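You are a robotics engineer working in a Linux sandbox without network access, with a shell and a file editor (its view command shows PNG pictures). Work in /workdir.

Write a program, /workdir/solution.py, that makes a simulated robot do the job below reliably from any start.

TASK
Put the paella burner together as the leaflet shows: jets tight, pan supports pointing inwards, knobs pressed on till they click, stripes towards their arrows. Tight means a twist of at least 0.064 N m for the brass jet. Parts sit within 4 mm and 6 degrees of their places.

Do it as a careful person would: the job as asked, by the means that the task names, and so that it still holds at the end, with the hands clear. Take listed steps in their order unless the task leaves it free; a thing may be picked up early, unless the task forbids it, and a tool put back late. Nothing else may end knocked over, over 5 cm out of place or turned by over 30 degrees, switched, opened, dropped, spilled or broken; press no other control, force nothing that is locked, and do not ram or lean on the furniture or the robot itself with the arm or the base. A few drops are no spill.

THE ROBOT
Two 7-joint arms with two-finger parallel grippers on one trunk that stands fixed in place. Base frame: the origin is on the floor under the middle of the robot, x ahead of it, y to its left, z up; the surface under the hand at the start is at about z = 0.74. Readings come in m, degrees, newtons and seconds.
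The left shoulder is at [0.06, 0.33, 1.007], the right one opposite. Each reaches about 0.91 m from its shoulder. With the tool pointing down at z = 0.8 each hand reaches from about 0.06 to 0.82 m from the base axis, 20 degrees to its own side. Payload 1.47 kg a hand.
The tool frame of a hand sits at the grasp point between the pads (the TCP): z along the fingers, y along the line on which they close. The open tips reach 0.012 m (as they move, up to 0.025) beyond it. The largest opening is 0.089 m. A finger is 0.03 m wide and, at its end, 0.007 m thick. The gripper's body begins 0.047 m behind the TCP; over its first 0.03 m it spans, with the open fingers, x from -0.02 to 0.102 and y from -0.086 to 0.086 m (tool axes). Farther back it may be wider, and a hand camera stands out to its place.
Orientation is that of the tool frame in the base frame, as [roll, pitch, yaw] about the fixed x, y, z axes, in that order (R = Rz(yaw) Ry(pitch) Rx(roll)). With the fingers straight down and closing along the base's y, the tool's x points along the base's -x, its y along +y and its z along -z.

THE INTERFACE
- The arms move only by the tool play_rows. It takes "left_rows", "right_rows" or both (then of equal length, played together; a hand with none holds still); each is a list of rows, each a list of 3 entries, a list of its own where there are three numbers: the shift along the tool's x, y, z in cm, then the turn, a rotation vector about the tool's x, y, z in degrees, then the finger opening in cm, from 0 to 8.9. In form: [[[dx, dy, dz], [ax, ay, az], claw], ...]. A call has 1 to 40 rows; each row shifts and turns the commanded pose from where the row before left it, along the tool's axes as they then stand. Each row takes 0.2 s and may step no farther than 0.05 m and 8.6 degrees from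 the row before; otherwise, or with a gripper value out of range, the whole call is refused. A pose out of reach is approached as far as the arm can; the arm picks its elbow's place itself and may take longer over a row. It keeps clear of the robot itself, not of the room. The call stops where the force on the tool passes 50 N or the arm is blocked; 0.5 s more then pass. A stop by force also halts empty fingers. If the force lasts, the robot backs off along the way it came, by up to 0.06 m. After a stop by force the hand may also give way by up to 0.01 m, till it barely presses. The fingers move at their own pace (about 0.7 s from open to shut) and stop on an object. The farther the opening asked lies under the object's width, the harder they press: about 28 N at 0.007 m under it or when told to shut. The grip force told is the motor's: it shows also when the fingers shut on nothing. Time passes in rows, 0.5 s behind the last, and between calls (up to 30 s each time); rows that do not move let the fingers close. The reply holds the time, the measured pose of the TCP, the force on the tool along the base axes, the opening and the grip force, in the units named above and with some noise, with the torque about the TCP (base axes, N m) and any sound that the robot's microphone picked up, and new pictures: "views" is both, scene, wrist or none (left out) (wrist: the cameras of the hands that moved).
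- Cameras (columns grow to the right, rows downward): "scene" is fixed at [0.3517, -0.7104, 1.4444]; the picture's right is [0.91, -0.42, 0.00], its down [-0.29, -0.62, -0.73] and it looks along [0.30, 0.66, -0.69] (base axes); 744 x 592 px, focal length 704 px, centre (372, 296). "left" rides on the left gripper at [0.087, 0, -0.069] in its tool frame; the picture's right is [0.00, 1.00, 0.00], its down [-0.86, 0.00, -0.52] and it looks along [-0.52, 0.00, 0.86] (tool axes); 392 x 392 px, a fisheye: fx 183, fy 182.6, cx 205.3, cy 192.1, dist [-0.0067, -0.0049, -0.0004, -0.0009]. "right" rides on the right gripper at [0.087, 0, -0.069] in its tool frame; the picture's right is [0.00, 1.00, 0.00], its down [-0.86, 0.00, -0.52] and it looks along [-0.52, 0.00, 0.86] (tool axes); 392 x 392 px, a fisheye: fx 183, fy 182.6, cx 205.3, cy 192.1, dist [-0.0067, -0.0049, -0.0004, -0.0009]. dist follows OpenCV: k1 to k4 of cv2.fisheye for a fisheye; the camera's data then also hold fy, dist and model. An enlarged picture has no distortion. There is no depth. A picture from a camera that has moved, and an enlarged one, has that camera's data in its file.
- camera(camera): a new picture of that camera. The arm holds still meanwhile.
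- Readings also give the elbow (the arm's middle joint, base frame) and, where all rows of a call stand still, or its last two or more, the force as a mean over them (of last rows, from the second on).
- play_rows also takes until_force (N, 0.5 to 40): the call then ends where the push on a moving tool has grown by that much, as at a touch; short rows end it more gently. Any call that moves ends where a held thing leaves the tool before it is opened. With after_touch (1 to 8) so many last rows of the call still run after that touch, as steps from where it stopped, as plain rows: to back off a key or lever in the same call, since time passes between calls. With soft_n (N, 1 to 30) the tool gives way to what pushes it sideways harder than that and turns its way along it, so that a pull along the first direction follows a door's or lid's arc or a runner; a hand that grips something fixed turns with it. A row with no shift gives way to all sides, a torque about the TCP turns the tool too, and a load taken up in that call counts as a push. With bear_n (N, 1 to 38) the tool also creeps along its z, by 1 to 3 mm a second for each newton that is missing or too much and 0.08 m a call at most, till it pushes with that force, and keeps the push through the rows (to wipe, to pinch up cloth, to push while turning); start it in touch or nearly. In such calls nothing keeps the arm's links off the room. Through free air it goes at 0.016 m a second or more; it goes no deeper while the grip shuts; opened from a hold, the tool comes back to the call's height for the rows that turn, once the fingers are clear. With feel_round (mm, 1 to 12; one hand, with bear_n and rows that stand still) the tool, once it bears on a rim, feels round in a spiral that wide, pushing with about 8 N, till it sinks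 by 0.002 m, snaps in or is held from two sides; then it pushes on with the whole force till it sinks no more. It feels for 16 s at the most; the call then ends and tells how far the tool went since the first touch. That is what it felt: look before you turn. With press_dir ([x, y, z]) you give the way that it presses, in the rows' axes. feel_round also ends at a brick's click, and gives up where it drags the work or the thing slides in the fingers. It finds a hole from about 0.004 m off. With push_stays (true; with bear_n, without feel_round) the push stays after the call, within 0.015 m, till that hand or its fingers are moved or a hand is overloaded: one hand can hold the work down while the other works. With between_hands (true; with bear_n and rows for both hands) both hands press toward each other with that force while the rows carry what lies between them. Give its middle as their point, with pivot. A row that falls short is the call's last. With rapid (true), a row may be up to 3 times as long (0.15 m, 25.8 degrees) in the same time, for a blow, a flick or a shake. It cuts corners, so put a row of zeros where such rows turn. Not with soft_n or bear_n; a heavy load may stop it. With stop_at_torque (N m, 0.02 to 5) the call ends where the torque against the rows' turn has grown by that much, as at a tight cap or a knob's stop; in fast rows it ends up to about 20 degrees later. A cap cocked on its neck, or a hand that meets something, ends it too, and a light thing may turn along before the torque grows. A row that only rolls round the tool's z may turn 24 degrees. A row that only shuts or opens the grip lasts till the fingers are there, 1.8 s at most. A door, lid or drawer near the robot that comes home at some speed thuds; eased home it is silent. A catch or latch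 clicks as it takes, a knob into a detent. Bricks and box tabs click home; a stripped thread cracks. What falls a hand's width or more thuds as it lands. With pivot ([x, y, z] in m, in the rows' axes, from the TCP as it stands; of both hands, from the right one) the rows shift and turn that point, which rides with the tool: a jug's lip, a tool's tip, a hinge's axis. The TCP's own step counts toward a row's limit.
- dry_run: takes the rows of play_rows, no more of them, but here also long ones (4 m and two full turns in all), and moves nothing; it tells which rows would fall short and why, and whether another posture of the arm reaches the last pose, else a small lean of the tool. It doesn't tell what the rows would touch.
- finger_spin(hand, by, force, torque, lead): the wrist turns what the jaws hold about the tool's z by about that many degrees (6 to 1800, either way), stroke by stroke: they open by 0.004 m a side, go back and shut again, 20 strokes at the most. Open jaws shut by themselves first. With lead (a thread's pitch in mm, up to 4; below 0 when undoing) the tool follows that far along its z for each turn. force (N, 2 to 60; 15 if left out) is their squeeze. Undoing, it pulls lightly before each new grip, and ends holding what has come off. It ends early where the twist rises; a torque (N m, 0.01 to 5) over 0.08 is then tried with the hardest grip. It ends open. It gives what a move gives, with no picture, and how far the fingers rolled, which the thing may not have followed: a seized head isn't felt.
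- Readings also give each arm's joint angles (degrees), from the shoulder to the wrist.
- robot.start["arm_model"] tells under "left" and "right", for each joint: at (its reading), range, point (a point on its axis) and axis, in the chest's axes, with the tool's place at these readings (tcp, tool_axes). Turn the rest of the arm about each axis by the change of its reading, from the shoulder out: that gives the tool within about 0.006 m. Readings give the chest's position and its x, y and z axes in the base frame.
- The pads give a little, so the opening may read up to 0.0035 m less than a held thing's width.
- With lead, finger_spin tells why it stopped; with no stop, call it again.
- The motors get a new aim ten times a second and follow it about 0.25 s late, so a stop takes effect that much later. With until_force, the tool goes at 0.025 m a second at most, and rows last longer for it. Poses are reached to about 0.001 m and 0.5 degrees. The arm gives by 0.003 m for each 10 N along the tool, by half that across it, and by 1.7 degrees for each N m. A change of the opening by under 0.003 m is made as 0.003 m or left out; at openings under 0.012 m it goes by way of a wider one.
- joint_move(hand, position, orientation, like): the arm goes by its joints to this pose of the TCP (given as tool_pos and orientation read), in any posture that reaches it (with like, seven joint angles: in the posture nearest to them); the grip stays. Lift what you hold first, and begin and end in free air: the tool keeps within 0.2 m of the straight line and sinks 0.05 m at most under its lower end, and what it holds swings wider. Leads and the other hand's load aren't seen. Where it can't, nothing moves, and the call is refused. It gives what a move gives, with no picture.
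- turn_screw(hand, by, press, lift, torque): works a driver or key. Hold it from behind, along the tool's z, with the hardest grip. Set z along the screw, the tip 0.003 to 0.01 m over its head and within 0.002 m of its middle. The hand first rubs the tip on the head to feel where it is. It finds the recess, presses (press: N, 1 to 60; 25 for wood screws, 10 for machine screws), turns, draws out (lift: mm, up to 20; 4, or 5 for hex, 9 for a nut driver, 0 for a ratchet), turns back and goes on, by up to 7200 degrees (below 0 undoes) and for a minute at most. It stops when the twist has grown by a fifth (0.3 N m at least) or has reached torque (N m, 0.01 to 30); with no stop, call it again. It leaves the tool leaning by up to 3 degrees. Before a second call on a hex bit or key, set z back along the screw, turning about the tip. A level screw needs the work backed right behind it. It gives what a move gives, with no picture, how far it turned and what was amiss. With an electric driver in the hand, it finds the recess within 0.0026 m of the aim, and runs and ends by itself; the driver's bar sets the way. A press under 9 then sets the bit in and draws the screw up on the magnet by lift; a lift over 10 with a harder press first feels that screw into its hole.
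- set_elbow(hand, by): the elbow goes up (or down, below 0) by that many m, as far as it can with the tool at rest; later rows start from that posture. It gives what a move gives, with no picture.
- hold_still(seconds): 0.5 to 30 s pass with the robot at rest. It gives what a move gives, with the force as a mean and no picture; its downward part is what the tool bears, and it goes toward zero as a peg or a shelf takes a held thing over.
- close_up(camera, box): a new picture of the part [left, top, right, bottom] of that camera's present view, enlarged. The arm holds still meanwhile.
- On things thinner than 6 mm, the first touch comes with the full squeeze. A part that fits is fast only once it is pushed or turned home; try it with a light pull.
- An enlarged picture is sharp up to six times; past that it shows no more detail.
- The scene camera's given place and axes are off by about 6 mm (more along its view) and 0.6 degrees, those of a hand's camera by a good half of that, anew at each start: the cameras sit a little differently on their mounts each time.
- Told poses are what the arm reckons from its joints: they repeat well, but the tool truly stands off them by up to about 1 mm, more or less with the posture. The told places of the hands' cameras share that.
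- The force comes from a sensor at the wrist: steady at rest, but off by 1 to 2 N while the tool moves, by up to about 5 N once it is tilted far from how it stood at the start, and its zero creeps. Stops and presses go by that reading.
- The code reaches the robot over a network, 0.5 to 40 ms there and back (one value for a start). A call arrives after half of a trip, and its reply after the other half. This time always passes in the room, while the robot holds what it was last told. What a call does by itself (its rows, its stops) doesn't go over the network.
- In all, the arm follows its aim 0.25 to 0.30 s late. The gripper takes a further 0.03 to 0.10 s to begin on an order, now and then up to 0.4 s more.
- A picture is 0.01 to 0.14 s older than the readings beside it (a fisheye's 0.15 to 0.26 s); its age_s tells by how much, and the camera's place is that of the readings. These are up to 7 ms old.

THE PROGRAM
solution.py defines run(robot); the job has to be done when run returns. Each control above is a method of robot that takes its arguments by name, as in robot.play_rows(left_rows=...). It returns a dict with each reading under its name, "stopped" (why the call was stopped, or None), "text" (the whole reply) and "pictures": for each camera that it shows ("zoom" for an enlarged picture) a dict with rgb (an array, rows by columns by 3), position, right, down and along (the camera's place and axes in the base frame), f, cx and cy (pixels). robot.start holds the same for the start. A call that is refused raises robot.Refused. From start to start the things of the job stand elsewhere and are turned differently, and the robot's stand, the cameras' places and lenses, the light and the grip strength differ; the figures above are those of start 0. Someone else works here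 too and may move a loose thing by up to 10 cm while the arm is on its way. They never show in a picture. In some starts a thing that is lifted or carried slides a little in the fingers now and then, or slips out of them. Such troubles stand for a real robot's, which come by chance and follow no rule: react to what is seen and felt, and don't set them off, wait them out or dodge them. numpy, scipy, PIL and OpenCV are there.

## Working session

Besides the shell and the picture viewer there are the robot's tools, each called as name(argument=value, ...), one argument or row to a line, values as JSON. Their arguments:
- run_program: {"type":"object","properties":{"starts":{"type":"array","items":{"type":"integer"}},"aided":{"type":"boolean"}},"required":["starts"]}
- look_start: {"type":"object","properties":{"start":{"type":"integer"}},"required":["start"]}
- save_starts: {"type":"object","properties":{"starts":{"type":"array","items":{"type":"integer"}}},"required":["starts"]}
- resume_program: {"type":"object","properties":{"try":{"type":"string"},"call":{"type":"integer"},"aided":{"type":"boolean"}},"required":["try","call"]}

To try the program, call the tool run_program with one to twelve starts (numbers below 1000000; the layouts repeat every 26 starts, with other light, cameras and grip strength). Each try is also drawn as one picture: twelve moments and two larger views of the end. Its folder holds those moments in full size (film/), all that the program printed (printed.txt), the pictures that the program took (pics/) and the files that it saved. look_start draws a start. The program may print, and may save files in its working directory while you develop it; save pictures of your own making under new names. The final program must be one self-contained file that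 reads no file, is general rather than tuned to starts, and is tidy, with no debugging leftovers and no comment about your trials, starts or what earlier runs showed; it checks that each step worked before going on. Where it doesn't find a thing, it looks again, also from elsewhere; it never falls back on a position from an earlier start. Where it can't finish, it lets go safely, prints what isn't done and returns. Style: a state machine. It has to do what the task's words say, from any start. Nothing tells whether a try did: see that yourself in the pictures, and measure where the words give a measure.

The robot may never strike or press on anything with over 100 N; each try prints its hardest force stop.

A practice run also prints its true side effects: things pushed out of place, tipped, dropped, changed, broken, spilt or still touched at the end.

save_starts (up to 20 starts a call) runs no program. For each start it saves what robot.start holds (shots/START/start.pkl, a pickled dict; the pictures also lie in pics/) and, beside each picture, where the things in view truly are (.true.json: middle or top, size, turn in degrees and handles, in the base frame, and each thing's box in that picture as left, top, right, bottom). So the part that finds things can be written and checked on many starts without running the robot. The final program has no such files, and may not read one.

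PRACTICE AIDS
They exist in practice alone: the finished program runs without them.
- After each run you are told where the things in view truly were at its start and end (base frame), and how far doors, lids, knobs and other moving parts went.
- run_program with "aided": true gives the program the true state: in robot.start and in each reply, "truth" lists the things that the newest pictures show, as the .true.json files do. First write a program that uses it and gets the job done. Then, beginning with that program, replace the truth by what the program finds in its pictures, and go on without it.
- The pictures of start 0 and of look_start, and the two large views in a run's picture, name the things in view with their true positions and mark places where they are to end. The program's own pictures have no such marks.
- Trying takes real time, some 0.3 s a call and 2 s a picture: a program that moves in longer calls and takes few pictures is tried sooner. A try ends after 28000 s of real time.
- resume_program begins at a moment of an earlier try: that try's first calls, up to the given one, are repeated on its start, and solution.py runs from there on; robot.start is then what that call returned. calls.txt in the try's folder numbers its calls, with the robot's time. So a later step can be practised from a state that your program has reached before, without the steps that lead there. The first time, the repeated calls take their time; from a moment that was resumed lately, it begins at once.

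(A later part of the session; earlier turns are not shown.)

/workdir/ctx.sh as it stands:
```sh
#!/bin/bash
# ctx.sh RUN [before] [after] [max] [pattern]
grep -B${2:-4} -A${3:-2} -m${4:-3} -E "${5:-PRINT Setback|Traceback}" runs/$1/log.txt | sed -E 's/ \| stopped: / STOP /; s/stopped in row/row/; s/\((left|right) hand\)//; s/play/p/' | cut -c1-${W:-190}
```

```bash
cd /workdir && cat src/d_parts.py src/e_arm.py
```

```text
# ----------------------------------------------------------------------------------------------
# The burner kit. The stand's origin is on the table under the dish's middle, its x axis points
# away from the valve block. A part's origin is on its underside, its z axis is up when fitted.
# ----------------------------------------------------------------------------------------------

TABLE_LEVEL, TABLE_EDGE = 740.0, 345.0
BOARD_THICKNESS = 10.0
DISH_FLOOR, STUD_TOP, BLOCK_TOP, SPINDLE_TOP, SOCKET_TOP, RING_BED = 20.0, 31.0, 37.0, 45.5, 44.0, 44.0
RING_RADIUS = {"small ring": 45.0, "large ring": 92.0}
STUDS = [shift(-45.0, 0, DISH_FLOOR), shift(-92.0, 0, DISH_FLOOR)]
SPINDLES = [shift(-153.0, y, BLOCK_TOP) for y in (32.0, -32.0)]
SOCKETS = [spin(EZ, angle) @ shift(117.0, 0, DISH_FLOOR) for angle in (45, -45, 135, -135)]
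HOLDERS = [shift(x, y, BOARD_THICKNESS) @ spin(EZ, -90) for x in (45.0, 115.0) for y in (30.0, -90.0)]


def stand_shape():
    shape = Shape().lathe([(134.6, 8), (134.6, DISH_FLOOR)], edges=False)
    shape.lathe([(134.6, 26.5)], solid=False).lathe([(131.7, DISH_FLOOR), (131.7, 26.7)], solid=False)
    for a in range(0, 360, 15):
        shape.prism([toward(b)[:2] * r for b in (a, a + 15) for r in (133, 134.6)], 8, 26.5, edges=False)
    shape.box((-180.8, -125.1), (-59.8, 59.8), (0, BLOCK_TOP), edges=False)
    shape.mark([(-180.8, -59.8, 37), (-125.1, -59.8, 37), (-125.1, 59.8, 37), (-180.8, 59.8, 37)])
    shape.box((-159, -147), (-90, -59), (16, 30), edges=False)
    for stud in STUDS:
        shape.lathe([(2.9, 0), (2.9, 9.2), (2.1, STUD_TOP - DISH_FLOOR)], stud)
    for spindle in SPINDLES:
        shape.lathe([(2.7, 0), (2.7, SPINDLE_TOP - BLOCK_TOP)], spindle)
        shape.mark([(17.5, 0, 0.2), (26.4, -4.3, 0.2), (26.4, 4.3, 0.2)], spindle)
    for socket in SOCKETS:
        shape.box((-12.2, 12.2), (-9.2, 9.2), (0, 24), socket)
        shape.mark([(-8.3, -5.2, 24), (8.3, -5.2, 24), (8.3, 5.2, 24), (-8.3, 5.2, 24)], socket)
    for radius, angle in ((45, 50), (45, -50), (92, 75), (92, -75)):
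        saddle = spin(EZ, angle) @ shift(x=radius)
        shape.box((-15.8, 15.8), (-4.6, 4.6), (DISH_FLOOR, 43.5), saddle)
        for s in (1, -1):
            shape.prism([(s * 11.2, 43.5), (s * 15.8, 43.5), (s * 15.8, 57), (s * 11.2, 52.3)], -4.6, 4.6,
                        saddle @ spin(EX, 90))
    return shape


def board_shape():
    return Shape().box((-160, 160), (-135, 135), (0, BOARD_THICKNESS))


def with_holders(shape):
    for holder in HOLDERS:
        shape.box((-12.5, 12.5), (-9.5, 9.5), (0, 30), holder)
    return shape


def block_shape(radius):
    """A ring's brass block. It lies towards -x, with its hole underneath."""
    return Shape().box((-radius - 11.8, -radius + 11.8), (-19, 19), (0, 22))


def collar_shape():
    shape = Shape().lathe([(12, 0), (12, 24)])
    return shape.lathe([(8.7, 0)], solid=False).lathe([(8.7, 24)], solid=False)


def knob_shape():
    """The stripe lies towards +x."""
    shape = Shape().lathe([(15, 0), (15, 9)]).box((-14, 14), (-4.8, 4.8), (9, 24))
    return shape.mark([(1.8, -1.65, 24.1), (13.7, -1.65, 24.1), (13.7, 1.65, 24.1), (1.8, 1.65, 24.1)])


def support_shape():
    """The arm points towards -x."""
    shape = Shape().box((-7.7, 7.7), (-4.7, 4.7), (0, 76))
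    return shape.prism([(-7.7, 56), (-7.7, 75.7), (-55.5, 75), (-55.5, 65.5)], -4.7, 4.7, spin(EX, 90))


SHAPES = {
    "stand": stand_shape(),
    "jet": Shape().lathe([(7.8, 0), (7.8, 20), (4.75, 22), (4.6, 33.6)]),
    "collar": collar_shape(),
    **{kind: block_shape(radius).hoop(radius, 9.0, 9.0) for kind, radius in RING_RADIUS.items()},
    "support": support_shape(),
    "knob": knob_shape(),
    "board": board_shape(),
    "rack": with_holders(board_shape()),
}
COLLAR_TOP = Shape().lathe([(12, 0), (12, 24)], edges=False).lathe([(12, 24)]).lathe([(8.7, 24)])
HOOPS = {kind: Shape().hoop(radius, 9.0, 9.0) for kind, radius in RING_RADIUS.items()}
BLOCKS = {kind: block_shape(radius) for kind, radius in RING_RADIUS.items()}
HOLDER_BLOCKS = with_holders(Shape())


@functools.lru_cache(maxsize=None)
def part_skin(kind):
    return skin(SHAPES[kind].hulls, 5.0)


def resting(kind, *turns):
    """A part's poses when it is turned in these ways and rests on a level floor, over the origin."""
    clouds = [apply(turn, SHAPES[kind].corners) for turn in turns]
    return [shift(*-(cloud.min(0) + cloud.max(0))[:2] / 2, -cloud[:, 2].min()) @ turn for cloud, turn in zip(clouds, turns)]


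# The usual rests of the small parts. A round part that lies on its side is taken to have its x axis up.
RESTS = {
    "jet": resting("jet", shift(), spin(EY, -90)),
    "collar": resting("collar", shift(), spin(EY, -90)),
    "knob": resting("knob", shift(), spin(EX, 124), spin(EX, -124), spin(EX, 180)),
    "support": resting("support", spin(EX, 90), spin(EX, -90), spin(EY, 90)),
}
ROUND = ("jet", "collar")
UPSIDE_DOWN = shift(z=22.0) @ spin(EX, 180.0)      # a ring that lies on its block


# ----------------------------------------------------------------------------------------------
# The gripper, in the tool frame.
# ----------------------------------------------------------------------------------------------

PAD_HALF_WIDTH = 15.5


def tip_length(opening):
    """How far the finger tips reach beyond the grasp point."""
    return 12.0 + 55.0 * (np.sqrt(1 - ((opening - 18.0) / 110.0) ** 2) - 0.7644)


@functools.lru_cache(maxsize=64)
def gripper_shape(opening, camera=False):
    half, tip = opening / 2, tip_length(opening)
    shape = Shape()
    for s in (1, -1):
        shape.box((-PAD_HALF_WIDTH, PAD_HALF_WIDTH), (s * half, s * (half + 7)), (tip - 38, tip))
        shape.box((-8, 8), (s * (half + 7), s * (half + 14.5)), (tip - 40, tip - 7))
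        link = [(half + 3, tip - 40), (half + 16, tip - 38), (half + 43, tip - 70), (half + 43, tip - 84), (20, -85)]
        shape.prism([(s * y, z) for y, z in link], -11, 11, pose(turn=np.c_[EY, EZ, EX]))
    shape.prism([(-22, -47), (22, -47), (38, -150), (-38, -150)], -52, 52, spin(EX, 90))
    shape.box((-55, -33), (-25, 25), (-120, -80))
    if camera:
        shape.prism([(72, -75), (92, -63), (108, -86), (88, -98)], -13, 13, spin(EX, 90))
    return shape


# ----------------------------------------------------------------------------------------------
# The arms.
# ----------------------------------------------------------------------------------------------

WIDE_OPEN = 88.0
CLEAR_LEVEL = TABLE_LEVEL + 115.0       # what stays above this level passes over everything in the kit
UPPER_ARM, FOREARM, WRIST_OFFSET, HAND_LENGTH = 351.1, 297.7, 76.0, 247.0
FULL_STRETCH, FULL_TWIST = 640.0, 145.0
PLAIN_POSTURE = [-12.0, -27.0, 0.0, 136.0, 0.0, 71.0, -12.0]


class Setback(Exception):
    """A step did not work out."""


def above(tool, height):
    """A tool pose drawn back upwards, as straight as the pads allow."""
    return pose(height * unit(EZ - tool[2, 1] * tool[:3, 1])) @ tool


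class Arm:
    """One arm with its gripper and camera. Its poses are in a frame that both arms share."""

    def __init__(self, robot, side):
        self.robot, self.side, self.sign = robot, side, 1 if side == "left" else -1
        self.shoulder = 1000 * np.array(robot.start["chest position"]) + (60.0, 330.0 * self.sign, 0.0)
        self.waiting_place = self.shoulder + (330.0, 70.0 * self.sign, 0.0)
        self.lens = robot.start["pictures"][side]
        self.bias = np.zeros(3)         # from what this arm reckons to the shared frame
        self.opening = WIDE_OPEN        # as ordered; `width` is as measured
        self.load = []                  # what it holds, as a shape and its pose in the tool frame
        self.idle_force = np.zeros(3)   # the force read at rest in free air
        self.reply = robot.start
        axes = Rotation.from_matrix(np.c_[self.lens["right"], self.lens["down"], self.lens["along"]]).as_matrix()
        self.mount = inverse(self.tool) @ pose(1000 * np.asarray(self.lens["position"]), axes)

    # Readings

    @property
    def tool(self):
        turn = Rotation.from_euler("xyz", self.reply[self.side + "_orientation"], degrees=True).as_matrix()
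        return pose(1000 * np.array(self.reply[self.side + "_tool_pos"]) + self.bias, turn)

    @property
    def width(self):
        return 1000 * self.reply[self.side + "_width"]

    @property
    def joints(self):
        return self.reply[self.side + "_joint angles"]

    @property
    def force(self):
        return np.array(self.reply[self.side + "_ft_force"])

    def is_at(self, goal, distance, angle):
        error = inverse(goal) @ self.tool
        return np.linalg.norm(error[:3, 3]) < distance and np.linalg.norm(rotation_vector(error[:3, :3])) < angle

    def dropped(self):
        return bool(self.load) and self.width < 4.0

    # Reach

    def bearing(self, position):
        return heading(position - self.shoulder)

    def strain(self, tools):
        """For many tool poses, with the elbow up: the stretch to the wrist, and its twist and sideways bend."""
        along, camera = tools[:, :3, 2], tools[:, :3, 0]
        hub = tools[:, :3, 3] - HAND_LENGTH * along - self.shoulder
        level = unit(np.cross(EZ, hub))
        out = unit(np.cross(along, level))
        for _ in range(4):
            wrist = hub - WRIST_OFFSET * out
            stretch = np.linalg.norm(wrist, axis=1, keepdims=True)
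            cosine = (UPPER_ARM ** 2 + stretch ** 2 - FOREARM ** 2) / (2 * UPPER_ARM * stretch)
            dip = np.arccos(cosine.clip(-1, 1)) + np.radians(12.7)
            forearm = unit(wrist) * np.cos(dip) - np.cross(unit(wrist), level) * np.sin(dip)
            hinge = np.cross(forearm, along)
            hinge = unit(hinge * np.sign((hinge * level).sum(1, keepdims=True)) + 0.3 * level)
            out = unit(np.cross(along, hinge))
        twist = np.degrees(np.arctan2((np.cross(camera, out) * along).sum(1), (out * camera).sum(1)))
        return stretch[:, 0], twist, np.degrees(np.arccos((hinge * level).sum(1).clip(-1, 1)))

    def effort(self, tools):
        """For many tool poses, how awkward each is for the arm: infinite where it cannot work there."""
        efforts = np.full(len(tools), np.inf)
        lean = np.degrees(np.arccos(-tools[:, 2, 2].clip(-1, 1)))
        fair = (lean < 66.0) & (np.abs(tools[:, 2, 1]) < 0.6) & (self.sign * tools[:, 1, 3] > -220.0)
        stretch, twist, bend = self.strain(tools[fair])
        stretch = np.maximum(stretch, self.strain(shift(z=60.0) @ tools[fair])[0])
        effort = 0.4 * ((lean[fair] / 60) ** 2 + (twist / FULL_TWIST) ** 4 + (bend / 60) ** 2
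                        + ((stretch - 500) / (FULL_STRETCH - 500)) ** 6)
        within = (np.abs(stretch - 480) < FULL_STRETCH - 480) & (np.abs(twist) < FULL_TWIST) & (bend < 70.0)
        efforts[fair] = np.where(within, effort, np.inf)
        return efforts

    def within_reach(self, tool):
        """A pose drawn in towards the shoulder as far as it is out of reach."""
        for _ in range(3):
            excess = self.strain(tool[None])[0][0] - FULL_STRETCH
            tool = pose(-max(excess, 0.0) * toward(self.bearing(tool[:3, 3]))) @ tool
        return tool

    # Moves

    def play(self, poses, **options):
        """Run through poses, one a row, until the robot stops the call."""
        steps = [inverse(a) @ b for a, b in zip([self.tool, *poses], poses)]
        rows = [[(step[:3, 3] / 10).tolist(), rotation_vector(step[:3, :3]).tolist(), self.opening / 10]
                for step in steps]
        for first in range(0, len(rows), 40):
            self.reply = self.robot.play_rows(**{self.side + "_rows": rows[first:first + 40]}, **options)
            if self.reply["stopped"]:
                break
        if self.dropped():
            raise Setback(f"the part slipped out of the {self.side} hand")
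        return self.reply["stopped"]

    def leg(self, start, goal, pace=45.0, unwind=False):
        """Poses along a straight line, eased in and out. `unwind` turns the way that spares the last joint."""
        (lean, head), (goal_lean, goal_head) = split_turn(start[:3, :3]), split_turn(goal[:3, :3])
        turn = wrap(goal_head - head)
        if unwind:
            bearing, goal_bearing = self.bearing(start[:3, 3]), self.bearing(goal[:3, 3])
            roll, bend, last = self.joints[4:]
            twist = self.sign * (last + roll * np.cos(np.radians(bend)))
            wanted = wrap(goal_head - goal_bearing) - twist + goal_bearing - bearing
            turn += 360 * round((wanted - turn) / 360)
        way = goal[:3, 3] - start[:3, 3]
        rows = max(np.linalg.norm(way) / pace, (np.linalg.norm(goal_lean - lean) + abs(turn)) / 8.4)
        shares = np.cumsum([0.4] + [1.0] * int(np.ceil(rows - 0.8)) + [0.4])
        return [pose(start[:3, 3] + k * way, join_turn(lean + k * (goal_lean - lean), head + k * turn))
                for k in shares / shares[-1]]

    def move(self, poses):
        """Run through poses in free air. True if the arm could follow them."""
        if self.play(poses + poses[-1:] * 2):
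            raise Setback(f"the {self.side} arm was stopped on its way")
        return self.is_at(poses[-1], 15.0, 6.0)

    def raised(self, tool):
        """A pose lifted as far as it takes for the hand and its load to pass over everything."""
        bodies = [(gripper_shape(round(self.width), True), np.eye(4)), *self.load]
        lowest = min(apply(tool @ frame, shape.corners)[:, 2].min() for shape, frame in bodies)
        return self.within_reach(shift(z=max(0.0, CLEAR_LEVEL - lowest)) @ tool)

    def rise(self):
        if self.raised(self.tool)[2, 3] > self.tool[2, 3] + 8.0:
            self.move(self.leg(self.tool, self.raised(self.tool), 25.0))

    def travel(self, goal, opening=None):
        """Go through the free air above the kit to a pose or, if that is lower, to right over it."""
        def arrives():
            return self.move([self.raised(tool) for tool in self.leg(self.tool, self.raised(goal), 40.0, unwind=True)])

        self.rise()
        self.opening = opening or self.opening
        if not arrives():
            self.move(self.leg(self.tool, self.within_reach(shift(z=60.0) @ self.tool)))
            self.straighten()
            if not arrives():
                raise Setback(f"the {self.side} arm does not get where it is sent")

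    def feel_to(self, goal, force=3.0, pace=5.0):
        """Go straight to a pose, slowly. True if a touch stopped the tool on the way."""
        return bool(self.play(self.leg(self.tool, goal, pace) + [goal], until_force=force))

    def lower(self, goal, entry, beyond=0.0, force=3.0):
        """Feel the way down to a pose, and slowly from the `entry` height on to so far `beyond` it."""
        for height, pace in ((65.0, 5.0), (entry + 7.0, 5.0), (-beyond, 1.5)):
            if self.tool[2, 3] > goal[2, 3] + height + 2.0:
                if self.feel_to(above(goal, height), force, pace):
                    break
                if height < 65.0 and np.linalg.norm((self.tool - above(goal, height))[:2, 3]) > 0.5:
                    self.play([above(goal, height)] * 2)

    def bear(self, force, **options):
        """Press straight down till the tool goes no deeper. True if a sound was heard."""
        heard = False
        for _ in range(5):
            level = self.tool[2, 3]
            self.play([self.tool] * 8, bear_n=force, press_dir=(-self.tool[2, :3]).tolist(), **options)
            heard |= bool(self.reply.get("heard"))
            if options or self.tool[2, 3] > level - 2.5:
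                break
        return heard

    def ease(self):
        """Give way to what pushes on the tool, till it barely presses."""
        for _ in range(6):
            if np.linalg.norm(self.force - self.idle_force) > 3.0:
                self.play([pose(0.42 * (self.force - self.idle_force)) @ self.tool] * 3)

    def grip(self, opening):
        self.opening = float(opening)
        self.play([self.tool])

    def take(self, part, grasp, goal):
        """Close the fingers on a part, if the tool has got to the `goal` pose."""
        if not self.is_at(goal, 3.5, 4.0):
            raise Setback(f"the hand met something on its way to the {part.kind}")
        self.grip(0.0)
        if not -3.5 < self.width - grasp.width < grasp.play - 3.0:
            raise Setback(f"the fingers did not close on the {part.kind}")
        self.load = [(part.shape, inverse(grasp.frame))]

    def screw(self, lead, torque):
        """Turn what stands between the fingers for a while. True if the twist reached the torque."""
        self.reply = self.robot.finger_spin(hand=self.side, by=1800, lead=lead, torque=torque)
        return "twist" in (self.reply["stopped"] or "")

    def let_go(self, opening):
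        self.ease()
        self.load = []
        self.grip(opening)

    def straighten(self):
        """Go by the joints to the waiting place, into a plain posture with the elbow up, if there is a way."""
        position = ((self.waiting_place - self.bias) / 1000).tolist()
        with contextlib.suppress(self.robot.Refused):
            self.reply = self.robot.joint_move(hand=self.side, position=position, orientation=[180.0, 0.0, 0.0],
                                               like=PLAIN_POSTURE)

    def park(self):
        """Wait high at the arm's own side."""
        if np.linalg.norm(self.tool[:3, 3] - self.waiting_place) > 15.0:
            self.travel(pointing_down(self.waiting_place, 0.0))
        if abs(self.joints[2]) > 25.0:
            self.straighten()

    # Pictures

    def settle(self):
        self.reply = self.robot.hold_still(seconds=0.5)
        self.idle_force = self.force

    def look(self, point, radius, past_load=True):
        """An enlarged picture of a ball round a point."""
        camera = self.tool @ self.mount
        x, y, z = (apply(inverse(camera), point) + radius * np.array([EX, -EX, EY, -EY])).T
        off_axis = np.arctan2(np.hypot(x, y), z) / np.maximum(np.hypot(x, y), 1e-6)
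        pixels = np.c_[x, y] * off_axis[:, None] * self.lens["f"] + (self.lens["cx"], self.lens["cy"])
        size = self.lens["rgb"].shape[0]
        box = np.r_[pixels.min(0).clip(0, size - 20), pixels.max(0).clip(20, size)]
        picture = self.robot.close_up(camera=self.side, box=box.round().tolist())["pictures"]["zoom"]
        blockers = [(gripper_shape(round(self.width)), np.eye(4)), *self.load * past_load]
        return View(picture["rgb"], camera, picture["f"], (picture["cx"] - 0.5, picture["cy"] - 0.5),
                    [(shape, self.tool @ frame) for shape, frame in blockers])

    def overview(self, x, y):
        """A picture from high above a place, or as near to it as the arm gets, looking straight down."""
        tool = pointing_down((0, 0, 0), 0.0, 12.0)
        self.travel(pose((x, y, TABLE_LEVEL + 350.0) - apply(tool, self.mount[:3, 3])) @ tool, WIDE_OPEN)
        self.settle()
        x, y = apply(self.tool, self.mount[:3, 3])[:2]
        return stitch([self.look((x + dx, y + dy, TABLE_LEVEL), 125.0) for dx in (-105, 105) for dy in (-105, 105)])

    def viewpoint(self, point, side_angle, distance):
        """A pose in reach that looks at a point, with the camera turned so far from the arm's line; or None."""
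        bearing = self.bearing(point)
        for lean in (0.0, 12.0, 24.0, 36.0):
            turn = join_turn(toward(bearing - 90.0) * lean, bearing + side_angle)
            tool = pose(point - turn @ (self.mount[:3, 3] + distance * unit((-0.4, 0.0, 0.9))), turn)
            if np.isfinite(self.effort(tool[None])[0]):
                return tool
        return None

    def look_from(self, tool, point, radius):
        self.travel(tool)
        self.settle()
        return self.look(point, radius)

    def study(self, shape, frame, others):
        """Two close pictures of a thing, from sides on which it shows well; none if it is out of reach."""
        points = apply(frame, shape.inside[::7])
        middle, radius = (points.min(0) + points.max(0)) / 2, np.ptp(points, axis=0).max() / 2 + 26.0
        sights = []
        for side_angle in range(-120, 121, 20):
            tool = self.viewpoint(middle, side_angle, 165.0 + radius)
            if tool is not None:
                hidden = hidden_by(others, points, apply(tool, self.mount[:3, 3])).mean()
                sights.append((side_angle, tool, hidden + 0.1 * self.effort(tool[None])[0]))
        pair = min(itertools.combinations(sights, 2), default=[],
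                   key=lambda pair: pair[0][2] + pair[1][2] - min(pair[1][0] - pair[0][0], 100) / 200)
        pair = sorted(pair, key=lambda sight: -(sight[1][:3, 0] @ self.tool[:3, 0]))
        return [self.look_from(tool, middle, radius) for _, tool, _ in pair]
```

```bash
cd /workdir && cat src/f_finding.py; W=200 ./ctx.sh 029_start44 14 8 2
```

```text
# ----------------------------------------------------------------------------------------------
# Finding the things of the kit in pictures.
# ----------------------------------------------------------------------------------------------

LEVEL_FREEDOM = np.diag([4.0, 4.0, 0.1, 0.05, 0.05, 8.0])
FULL_FREEDOM = np.diag([4.0, 4.0, 5.0, 10.0, 10.0, 8.0])
SLOT_FREEDOM = np.diag([2.0, 2.0, 0.5, 2.0, 2.0, 2.0])
STAND_FREEDOM = np.diag([2.0, 2.0, 0.1, 0.01, 0.01, 0.1])
WIDE_REACHES = (6.0, 4.0, 2.5, 1.5, 1.0, 0.7)


@functools.lru_cache(maxsize=6)
def coloured(kind, view):
    """Which pixels of a view have the colour of a kind of part (1 or 0)."""
    rgb = cv2.GaussianBlur(view.rgb, (0, 0), 1.0)
    tone = np.log(rgb + 5.0)
    red, yellow = tone[..., 0] - tone[..., 1], tone[..., 1] - tone[..., 2]
    shrink = (view.eye[2] - TABLE_LEVEL) / view.focal / 3.0
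    ground = cv2.medianBlur(cv2.resize(rgb, None, fx=shrink, fy=shrink, interpolation=cv2.INTER_AREA).astype(np.uint8), 21)
    rise = tone - np.log(cv2.resize(ground, rgb.shape[1::-1]) + 5.0)
    if kind == "stand":
        mask = (red < -0.1) & (yellow < -0.12)
    elif kind == "knob":
        mask = red > 0.2 + 1.3 * np.abs(yellow)
    elif kind == "jet":
        mask = (yellow > 0.4) & (yellow > 1.3 * red) & (rise[..., 1] - rise[..., 2] > 0.17)
    elif kind == "collar":
        mask = ((np.abs(red + yellow) < 0.32) & (np.abs(rise[..., 0] - rise[..., 2]) > 0.16)
                & (rgb.mean(2) > 0.6 * np.median(ground)) & (rise[..., 2] > 0.15))
    else:
        grey = (np.abs(red) < 0.17) & (np.abs(yellow - 0.05) < 0.2) & (np.abs(rise).max(2) > 0.3)
        dark = (rise.max(2) < -0.75) & (rise[..., 2] - rise[..., 0] > -0.2)
        by_the_dish = ndimage.uniform_filter(coloured("stand", view), round(20 / shrink)) > 0.1
        mask = np.where(by_the_dish, np.abs(red + yellow - 0.24) < 0.26, grey | dark) & (rgb.mean(2) < 150)
    return mask.astype(np.float32)


def silhouette(view, bodies):
    """The pixels that some bodies cover."""
    mask = np.zeros(view.rgb.shape[:2], np.uint8)
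    for shape, frame in bodies:
        for corners in shape.hulls:
            pixels = view.project(apply(frame, corners)).clip(-9999, 9999).round().astype(np.int32)
            cv2.fillConvexPoly(mask, cv2.convexHull(pixels), 1)
    return mask > 0


def colour_share(views, kind, frame, others):
    """How much more of its kind's colour a part has, as far as it is in sight, than the fringe round it."""
    shape, inner, outer = SHAPES[kind], [], []
    points = apply(frame, shape.inside)
    for view in views:
        seen = view.shows(points, others)
        inner += list(sample(coloured(kind, view), view.project(points))[seen])
        if seen.any() and kind in RESTS:
            apart = cv2.distanceTransform((~silhouette(view, [(shape, frame)])).astype(np.uint8), cv2.DIST_L2, 3)
            outer += list(coloured(kind, view)[np.abs(apart / view.scale(points[0]) - 4.5) < 2.0])
    return max(0.0, float(np.mean(inner) - np.mean(outer or [0]))) if inner else 0.0


def face(kind, frame):
    """The shape to match. The wall of an upright collar mirrors the floor, so only its top shows well."""
    return COLLAR_TOP if kind == "collar" and frame[2, 2] > 0.9 else SHAPES[kind]


def likeness(views, kind, frame, others=()):
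    """From 0 to 1: how well edges and colour bear out that a part is there. None where it is out of sight."""
    share, count = agreement(views, face(kind, frame), frame, others, tolerance=0.9)
    if count < 20:
        return None
    colour = colour_share(views, kind, frame, others) / (0.25 if kind == "collar" else 0.45)
    return share * np.clip(colour, 0.7 * (kind == "support" and frame[2, 2] > 0.9), 1.0)


def merit(views, kind, frame, others):
    """A measure to choose between poses of a part that is there."""
    return agreement(views, face(kind, frame), frame, others, 0.9)[0] + colour_share(views, kind, frame, others) * (kind != "collar")


def settle_on(views, kind, frame, others=(), reaches=WIDE_REACHES[1:]):
    """Refine the pose of a part that rests somewhere: level, unless the pictures show that it leans."""
    shape = face(kind, frame)
    level = refine(views, shape, frame, LEVEL_FREEDOM, others, reaches)
    free = refine(views, shape, level, FULL_FREEDOM, others, reaches)
    better = agreement(views, shape, free, others)[0] > agreement(views, shape, level, others)[0] + 0.08
    return free if better else level


def stripe_ahead(views, frame):
    """Whether the white stripe of a knob lies on the half of its ridge that this pose says."""
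    half = np.array([(x, 0.0, 24.0) for x in (5.0, 8.0, 11.0)])
    ahead, behind = (sum(sample(view.rgb, view.project(apply(frame, half * (side, 1, 1))))[:, 1].sum() for view in views)
                     for side in (1, -1))
    return ahead > behind


def find_stand(view):
    radius = round(133 * view.focal / (view.eye[2] - TABLE_LEVEL - DISH_FLOOR))
    disc = cv2.circle(np.zeros((2 * radius + 1,) * 2, np.float32), (radius, radius), radius, 1, -1)
    _, share, _, pixel = cv2.minMaxLoc(cv2.filter2D(coloured("stand", view), -1, disc / disc.sum(), borderType=cv2.BORDER_CONSTANT))
    if share < 0.35:
        return None
    frame, shape = shift(*view.on_level(pixel, TABLE_LEVEL + DISH_FLOOR)[:2], TABLE_LEVEL), SHAPES["stand"]
    frame = search(view, shape, [frame @ spin(EZ, angle) for angle in range(0, 360, 5)], 36.0)[0][1]
    found = []
    for quarter in range(0, 360, 90):
        trial = search(view, shape, [frame @ spin(EZ, quarter + angle) for angle in range(-4, 5)], 6.0)[0][1]
        trial = refine([view], shape, trial, LEVEL_FREEDOM, reaches=WIDE_REACHES[1:])
        found.append((agreement([view], shape, trial, tolerance=1.5)[0], trial))
    score, frame = max(found, key=lambda result: result[0])
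    return frame if score > 0.45 else None


def find_board(views):
    """The board that these views show, as (kind, pose), or None. A rack is the board with holders."""
    turns = [shift(z=TABLE_LEVEL) @ spin(EZ, angle) for angle in np.arange(-90, 90, 2.5)]
    frame = max((sweep(view, SHAPES["board"], turns)[0] for view in views), key=lambda result: result[0])[1]
    frame = refine(views, SHAPES["board"], frame, LEVEL_FREEDOM, reaches=WIDE_REACHES)
    if agreement(views, SHAPES["board"], frame, tolerance=1.0)[0] < 0.33:
        return None
    for rack in (frame, frame @ spin(EZ, 180)):
        if agreement(views, HOLDER_BLOCKS, rack, tolerance=1.0)[0] > 0.3:
            return "rack", rack
    return "board", frame


def find_leaflet(views, known, beyond):
    """A body that takes in the leaflet, which leans back on its easel farther off than `beyond`; or None."""
    feet = []
    for view in views:
        tone = np.log(cv2.GaussianBlur(view.rgb, (0, 0), 2.0) + 5.0)
        paper = (np.abs(tone[..., 0] - tone[..., 2]) < 0.27) & (tone[..., 2] > np.median(tone[..., 2]))
        paper &= ~ndimage.binary_dilation(silhouette(view, [*view.blockers, *known]), iterations=12)
        paper = ndimage.minimum_filter(ndimage.maximum_filter(paper, 5), 47)
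        feet += [foot for foot in view.on_level(np.argwhere(paper)[::5, ::-1], TABLE_LEVEL) if foot[0] > beyond]
    if not feet:
        return None
    feet = np.vstack([np.array(feet) + (x, y, 0) for x in (-24, 100) for y in (-24, 24)])
    feet = feet[ConvexHull(feet[:, :2]).vertices]
    return Shape().hull(np.vstack([feet, feet + np.outer(5.0 + 1.7 * (feet[:, 0] - feet[:, 0].min()), EZ)]))


def find_hoop(views, kind, others):
    """Where a ring's tube lies, whichever way it is turned; or None."""
    hoop = HOOPS[kind]
    levels = [shift(z=TABLE_LEVEL + height) for height in (5.0, 20.0, RING_BED)]
    found = []
    for _, frame in sorted((r for view in views for r in sweep(view, hoop, levels)), key=lambda r: -r[0])[:4]:
        frame = refine(views, hoop, frame, FULL_FREEDOM, others, (8.0, *WIDE_REACHES))
        found.append((agreement(views, hoop, frame, others, 1.0)[0] * colour_share(views, kind, frame, others), frame))
    score, frame = max(found, key=lambda result: result[0])
    return frame if score > 0.15 else None


def turn_ring(views, kind, frame, others):
    """Turn a ring about its axis to where its block is, and over if its flame holes do not show."""
    radius, angles = RING_RADIUS[kind], np.arange(0.0, 360.0, 0.5)
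    frame = frame if frame[2, 2] > 0 else frame @ shift(z=18.0) @ spin(EX, 180.0)
    crest = apply(frame, [toward(angle) * radius + 17.5 * EZ for angle in angles])
    tones = np.full((len(views), len(angles)), np.nan)
    for tone, view in zip(tones, views):
        seen = view.shows(crest, others)
        tone[seen] = np.log(sample(view.rgb, view.project(crest))[seen, 0] + 10.0)
    tone = np.nan_to_num(np.fmax.reduce(tones), nan=np.nanmedian(tones))
    pitch = round(720 * 10 / (2 * np.pi * radius))
    dots = ndimage.maximum_filter1d(tone, pitch, mode="wrap") - ndimage.median_filter(tone, pitch, mode="wrap")
    block = ndimage.uniform_filter1d(ndimage.minimum_filter1d(tone, pitch // 2, mode="wrap"), 3 * pitch, mode="wrap")
    peaks = np.flatnonzero(block == ndimage.maximum_filter1d(block, 4 * pitch, mode="wrap"))
    side_up = shift() if np.median(dots) > 0.12 else shift(z=18.0) @ spin(EX, 180.0)
    bright = [angle + turn for angle in angles[peaks[np.argsort(-block[peaks])[:3]]] for turn in (180, 172, 188)]

    def fit(trial, tolerance=0.9):
        return agreement(views, BLOCKS[kind], trial, others, tolerance)[0]

    edged = sorted(range(0, 360, 3), key=lambda angle: -fit(frame @ spin(EZ, angle) @ side_up, 1.8))[:4]
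    trials = [refine(views, SHAPES[kind], frame @ spin(EZ, angle) @ side_up, FULL_FREEDOM, others, WIDE_REACHES[1:])
              for angle in bright + edged]
    return max(trials, key=lambda trial: fit(trial) + agreement(views, SHAPES[kind], trial, others)[0])


def blobs(view, kind, known):
    """Patches of a kind's colour that no known thing accounts for, as (strength, pixel) pairs."""
    size = (14.0 if kind == "support" else 8.0) * view.focal / (view.eye[2] - TABLE_LEVEL)
    mask = coloured(kind, view) * ~ndimage.binary_dilation(silhouette(view, [*view.blockers, *known]), iterations=3)
    strength = cv2.GaussianBlur(mask, (0, 0), size) - cv2.GaussianBlur(mask, (0, 0), 3 * size)
    if kind == "collar":
        radius = np.hypot(*np.ogrid[-36:37, -36:37]) * (view.eye[2] - TABLE_LEVEL - 32.0) / view.focal
        bore, top, round_it = (cv2.filter2D(mask, -1, zone / zone.sum()) for zone in
                               (radius < 7.0, np.abs(radius - 10.4) < 1.3, np.abs(radius - 16.0) < 2.0))
        strength = np.maximum(strength, top - np.maximum(bore, round_it))
    peaks = (strength == ndimage.maximum_filter(strength, round(2.5 * size))) & (strength > 0.1)
    return list(zip(strength[peaks], np.argwhere(peaks)[:, ::-1]))


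def match_small(views, kind, view, pixel, floor, others):
    """The poses, one for each way of resting on a floor, that best explain a patch in one of the views."""
    under, poses = view.on_level(pixel, floor + 14.0) - 14.0 * EZ, []
    for rest in RESTS[kind]:
        shape = face(kind, rest)
        turns = [0] if kind in ROUND and rest[2, 2] > 0.5 else range(0, 360, 12)
        frames = [pose(under) @ spin(EZ, turn) @ rest for turn in turns]
        trials = search(view, shape, frames, 25.0 if kind == "support" else 14.0, others)[:4]
        frames = [refine(views, shape, frame, LEVEL_FREEDOM, others, WIDE_REACHES[2:]) for _, frame in trials]
        poses += sorted(frames, key=lambda frame: merit(views, kind, frame, others))[-1:]
    return poses


def match_tumbled(views, kind, view, pixel, floor, others):
    """Like `match_small`, at any tilt: random poses, bred for how well they lie on the colour and cover it."""
    shape, chance = SHAPES[kind], np.random.default_rng(0)
    centre = middle_of(shape, np.eye(4))
    points = chance.permutation(part_skin(kind))[:80] - centre
    place, clues = view.on_level(pixel, floor + 20.0), []
    for each in sorted(views, key=lambda each: np.linalg.norm(each.project(place) - each.centre))[:3]:
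        taken = silhouette(each, [*each.blockers, *(body for body in others if body[0] is not SHAPES["stand"])])
        free = ndimage.binary_opening((coloured(kind, each) > 0) & ~taken, iterations=round(1.5 * each.scale(place)))
        spots = np.argwhere(free)[:, ::-1]
        spots = spots[np.linalg.norm(spots - each.project(place), axis=1) < 2 * shape.reach * each.scale(place)]
        if len(spots):
            field = np.exp(-ndimage.distance_transform_edt(taken | ~free) / each.scale(place) / 4.0)
            clues.append((each, np.maximum(field - 0.6, taken - 1.0).astype(np.float32), chance.permutation(spots)[:40]))

    def fitness(turns, middles):
        cloud = np.einsum("nij,pj->npi", turns.as_matrix(), points) + middles[:, None]
        total = -0.1 * (floor - 12.0 - cloud[..., 2].min(1)).clip(0)
        for each, field, spots in clues:
            pixels = each.project(cloud).astype(np.float32)
            apart = np.stack([np.hypot(*(pixels[:, :40] - spot).T).min(0) for spot in spots.astype(np.float32)])
            total += sample(field, pixels).mean(1) + np.exp(-(apart / each.scale(place) / 9.0) ** 2).mean(0)
        return total

    turns = Rotation.from_quat(chance.normal(size=(6000, 4)))
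    middles = view.on_level(pixel, floor + chance.uniform(5, 50, (6000, 1))) + chance.normal(0, shape.reach / 3, (6000, 3))
    best = np.argsort(-fitness(turns, middles))[:40]
    for spread in np.geomspace(0.3, 0.03, 12):
        parents = np.repeat(best, 40)
        noise = chance.normal(0, spread, (len(parents), 6)) * (np.arange(len(parents)) % 40 > 0)[:, None]
        turns, middles = Rotation.from_rotvec(noise[:, :3]) * turns[parents], middles[parents] + 20.0 * noise[:, 3:]
        scores = fitness(turns, middles)
        best = scores.reshape(-1, 40).argmax(1) + np.arange(0, len(parents), 40)
    frames = [pose(middles[n], turns[n].as_matrix()) @ pose(-centre) for n in best[np.argsort(-scores[best])[:10]]]
    return [refine(views, shape, frame, FULL_FREEDOM, others, WIDE_REACHES[1:]) for frame in frames]


def find_held(views, kind, frame, tool):
    """The pose of a part in the fingers, where it may have slid down or turned a little."""
    shape, (x, y, z) = SHAPES[kind], tool[:3, :3].T
    lever, sway = middle_of(shape, frame) - tool[:3, 3], 3.0 if kind in RING_RADIUS else 0.3
    freedom = [[*slide, 0, 0, 0] for slide in (1.5 * x, 0.3 * y, 3.0 * z)]
    freedom += [[*np.cross(np.radians(turn), lever), *turn] for turn in (sway * x, 3.0 * y, sway * z)]
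    reaches = (*WIDE_REACHES[1 if kind in RING_RADIUS else 2:], 0.5)
    found = [refine(views, shape, shift(z=-slid) @ frame, freedom, (), reaches) for slid in (0, 4, 8, 12)]
    return max(found, key=lambda f: agreement(views, shape, f)[0] - 0.02 * np.linalg.norm((f - frame)[:3, 3]))
 #10 747s l p2  [662.3 671.2 797.] q [-33 59 5 55 -2 67 -39] w28.1 f [0. -0.2 0.4] 
 #11 752s l p21 until=3.0 [662.3 669.6 768.5] q [-32 61 4 56 -2 65 -38] w28.1 f [0.2 -0.4 0.2] 
 #12 753s l p2  [662.6 670.4 769.2] q [-32 61 4 55 -2 65 -38] w28.1 f [-0.1 -0.2 0.2] 
 #13 754s l p1  [662.3 670.5 769.] q [-32 61 4 56 -2 65 -38] w19.5 f [-0.4 0. 0.3] 
 #14 756s l p10 until=9.0 [662.6 672.4 804.4] q [-32 59 4 54 -2 68 -38] w19.5 f [0. 0. -2.5] 
= hand_over
 #15 758s l p7  [662.5 671.9 886.1] q [-32 56 4 46 -2 80 -38] w19.2 f [0. -0.3 -2.7] 
 #16 766s l p34  [539.1 -0.2 1090.5] q [-55 81 98 123 7 21 -175] w19.2 f [0.1 0. -3.3] 
 HOLD d [0.2 0.1 -0.4] r [-0.2 0.2 -0.] agree [0.27, 176.0] nominal: [539.1 -19.1 999.] t90 h0 TRUTH d[-6.1 -40.9 11.] t61 y-160.0
 #19 772s r p20  [472.8 -106.7 1063.9] q [11 1 -15 133 88 93 -89] w33.3 f [-0.5 0. 0.8] 
 #21 776s r p17 until=3.0 [472.4 -42.4 1063.7] q [16 2 -10 132 95 86 -89] w33.3 f [-0.7 -0.1 0.9] row 16 : TOUCH; 
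 #22 777s r p1  [472.4 -42.7 1063.7] q [16 2 -10 132 95 86 -89] w33.3 f [-0.6 0. 0.7] 
 #23 779s r p8  [473.2 -123. 1063.4] q [9 2 -16 132 86 96 -89] w33.3 f [-0.6 0. 0.9] 
 #24 784s r p20  [388.2 -399.3 1007.4] q [-11 -28 -1 137 0 71 -11] w33.3 f [-0.7 -0.4 0.1] 
PRINT Setback: the hand met something on its way to the large ring.
= recover
 #25 791s l p34  [666.8 671.6 886.5] q [-39 60 24 42 -19 83 -33] w19.2 f [0.1 -0.5 -2.4] 
 #26 794s l p13 until=6.0 [662.1 672.2 836.1] q [-42 60 24 50 -19 75 -32] w19.2 f [0.6 0.7 0.5] 
 #27 798s l p15 until=6.0 [662. 670.9 774.7] q [-43 64 25 54 -22 68 -30] w19.5 f [-0.2 -1.4 -0.5] 
 #28 801s l p12 until=6.0 [662.2 670.9 765.5] q [-43 64 25 55 -22 66 -30] w19.5 f [0.3 -0.4 -0.7] row 11 : TOUCH; 
 #29 802s l p1  [662.2 671.3 765.6] q [-43 63 25 57 -23 65 -30] w27.6 f [-0.4 -0.4 0.5] 
 #30 804s l p8  [662.4 671.3 880.5] q [-41 57 25 49 -20 79 -31] w27.6 f [-0.2 -0.3 0.2] 
 #31 806s l p9  [639.9 570.7 947.9] q [-43 24 24 94 -13 52 9] w27.6 f [-0.2 0. 0.3] 
```

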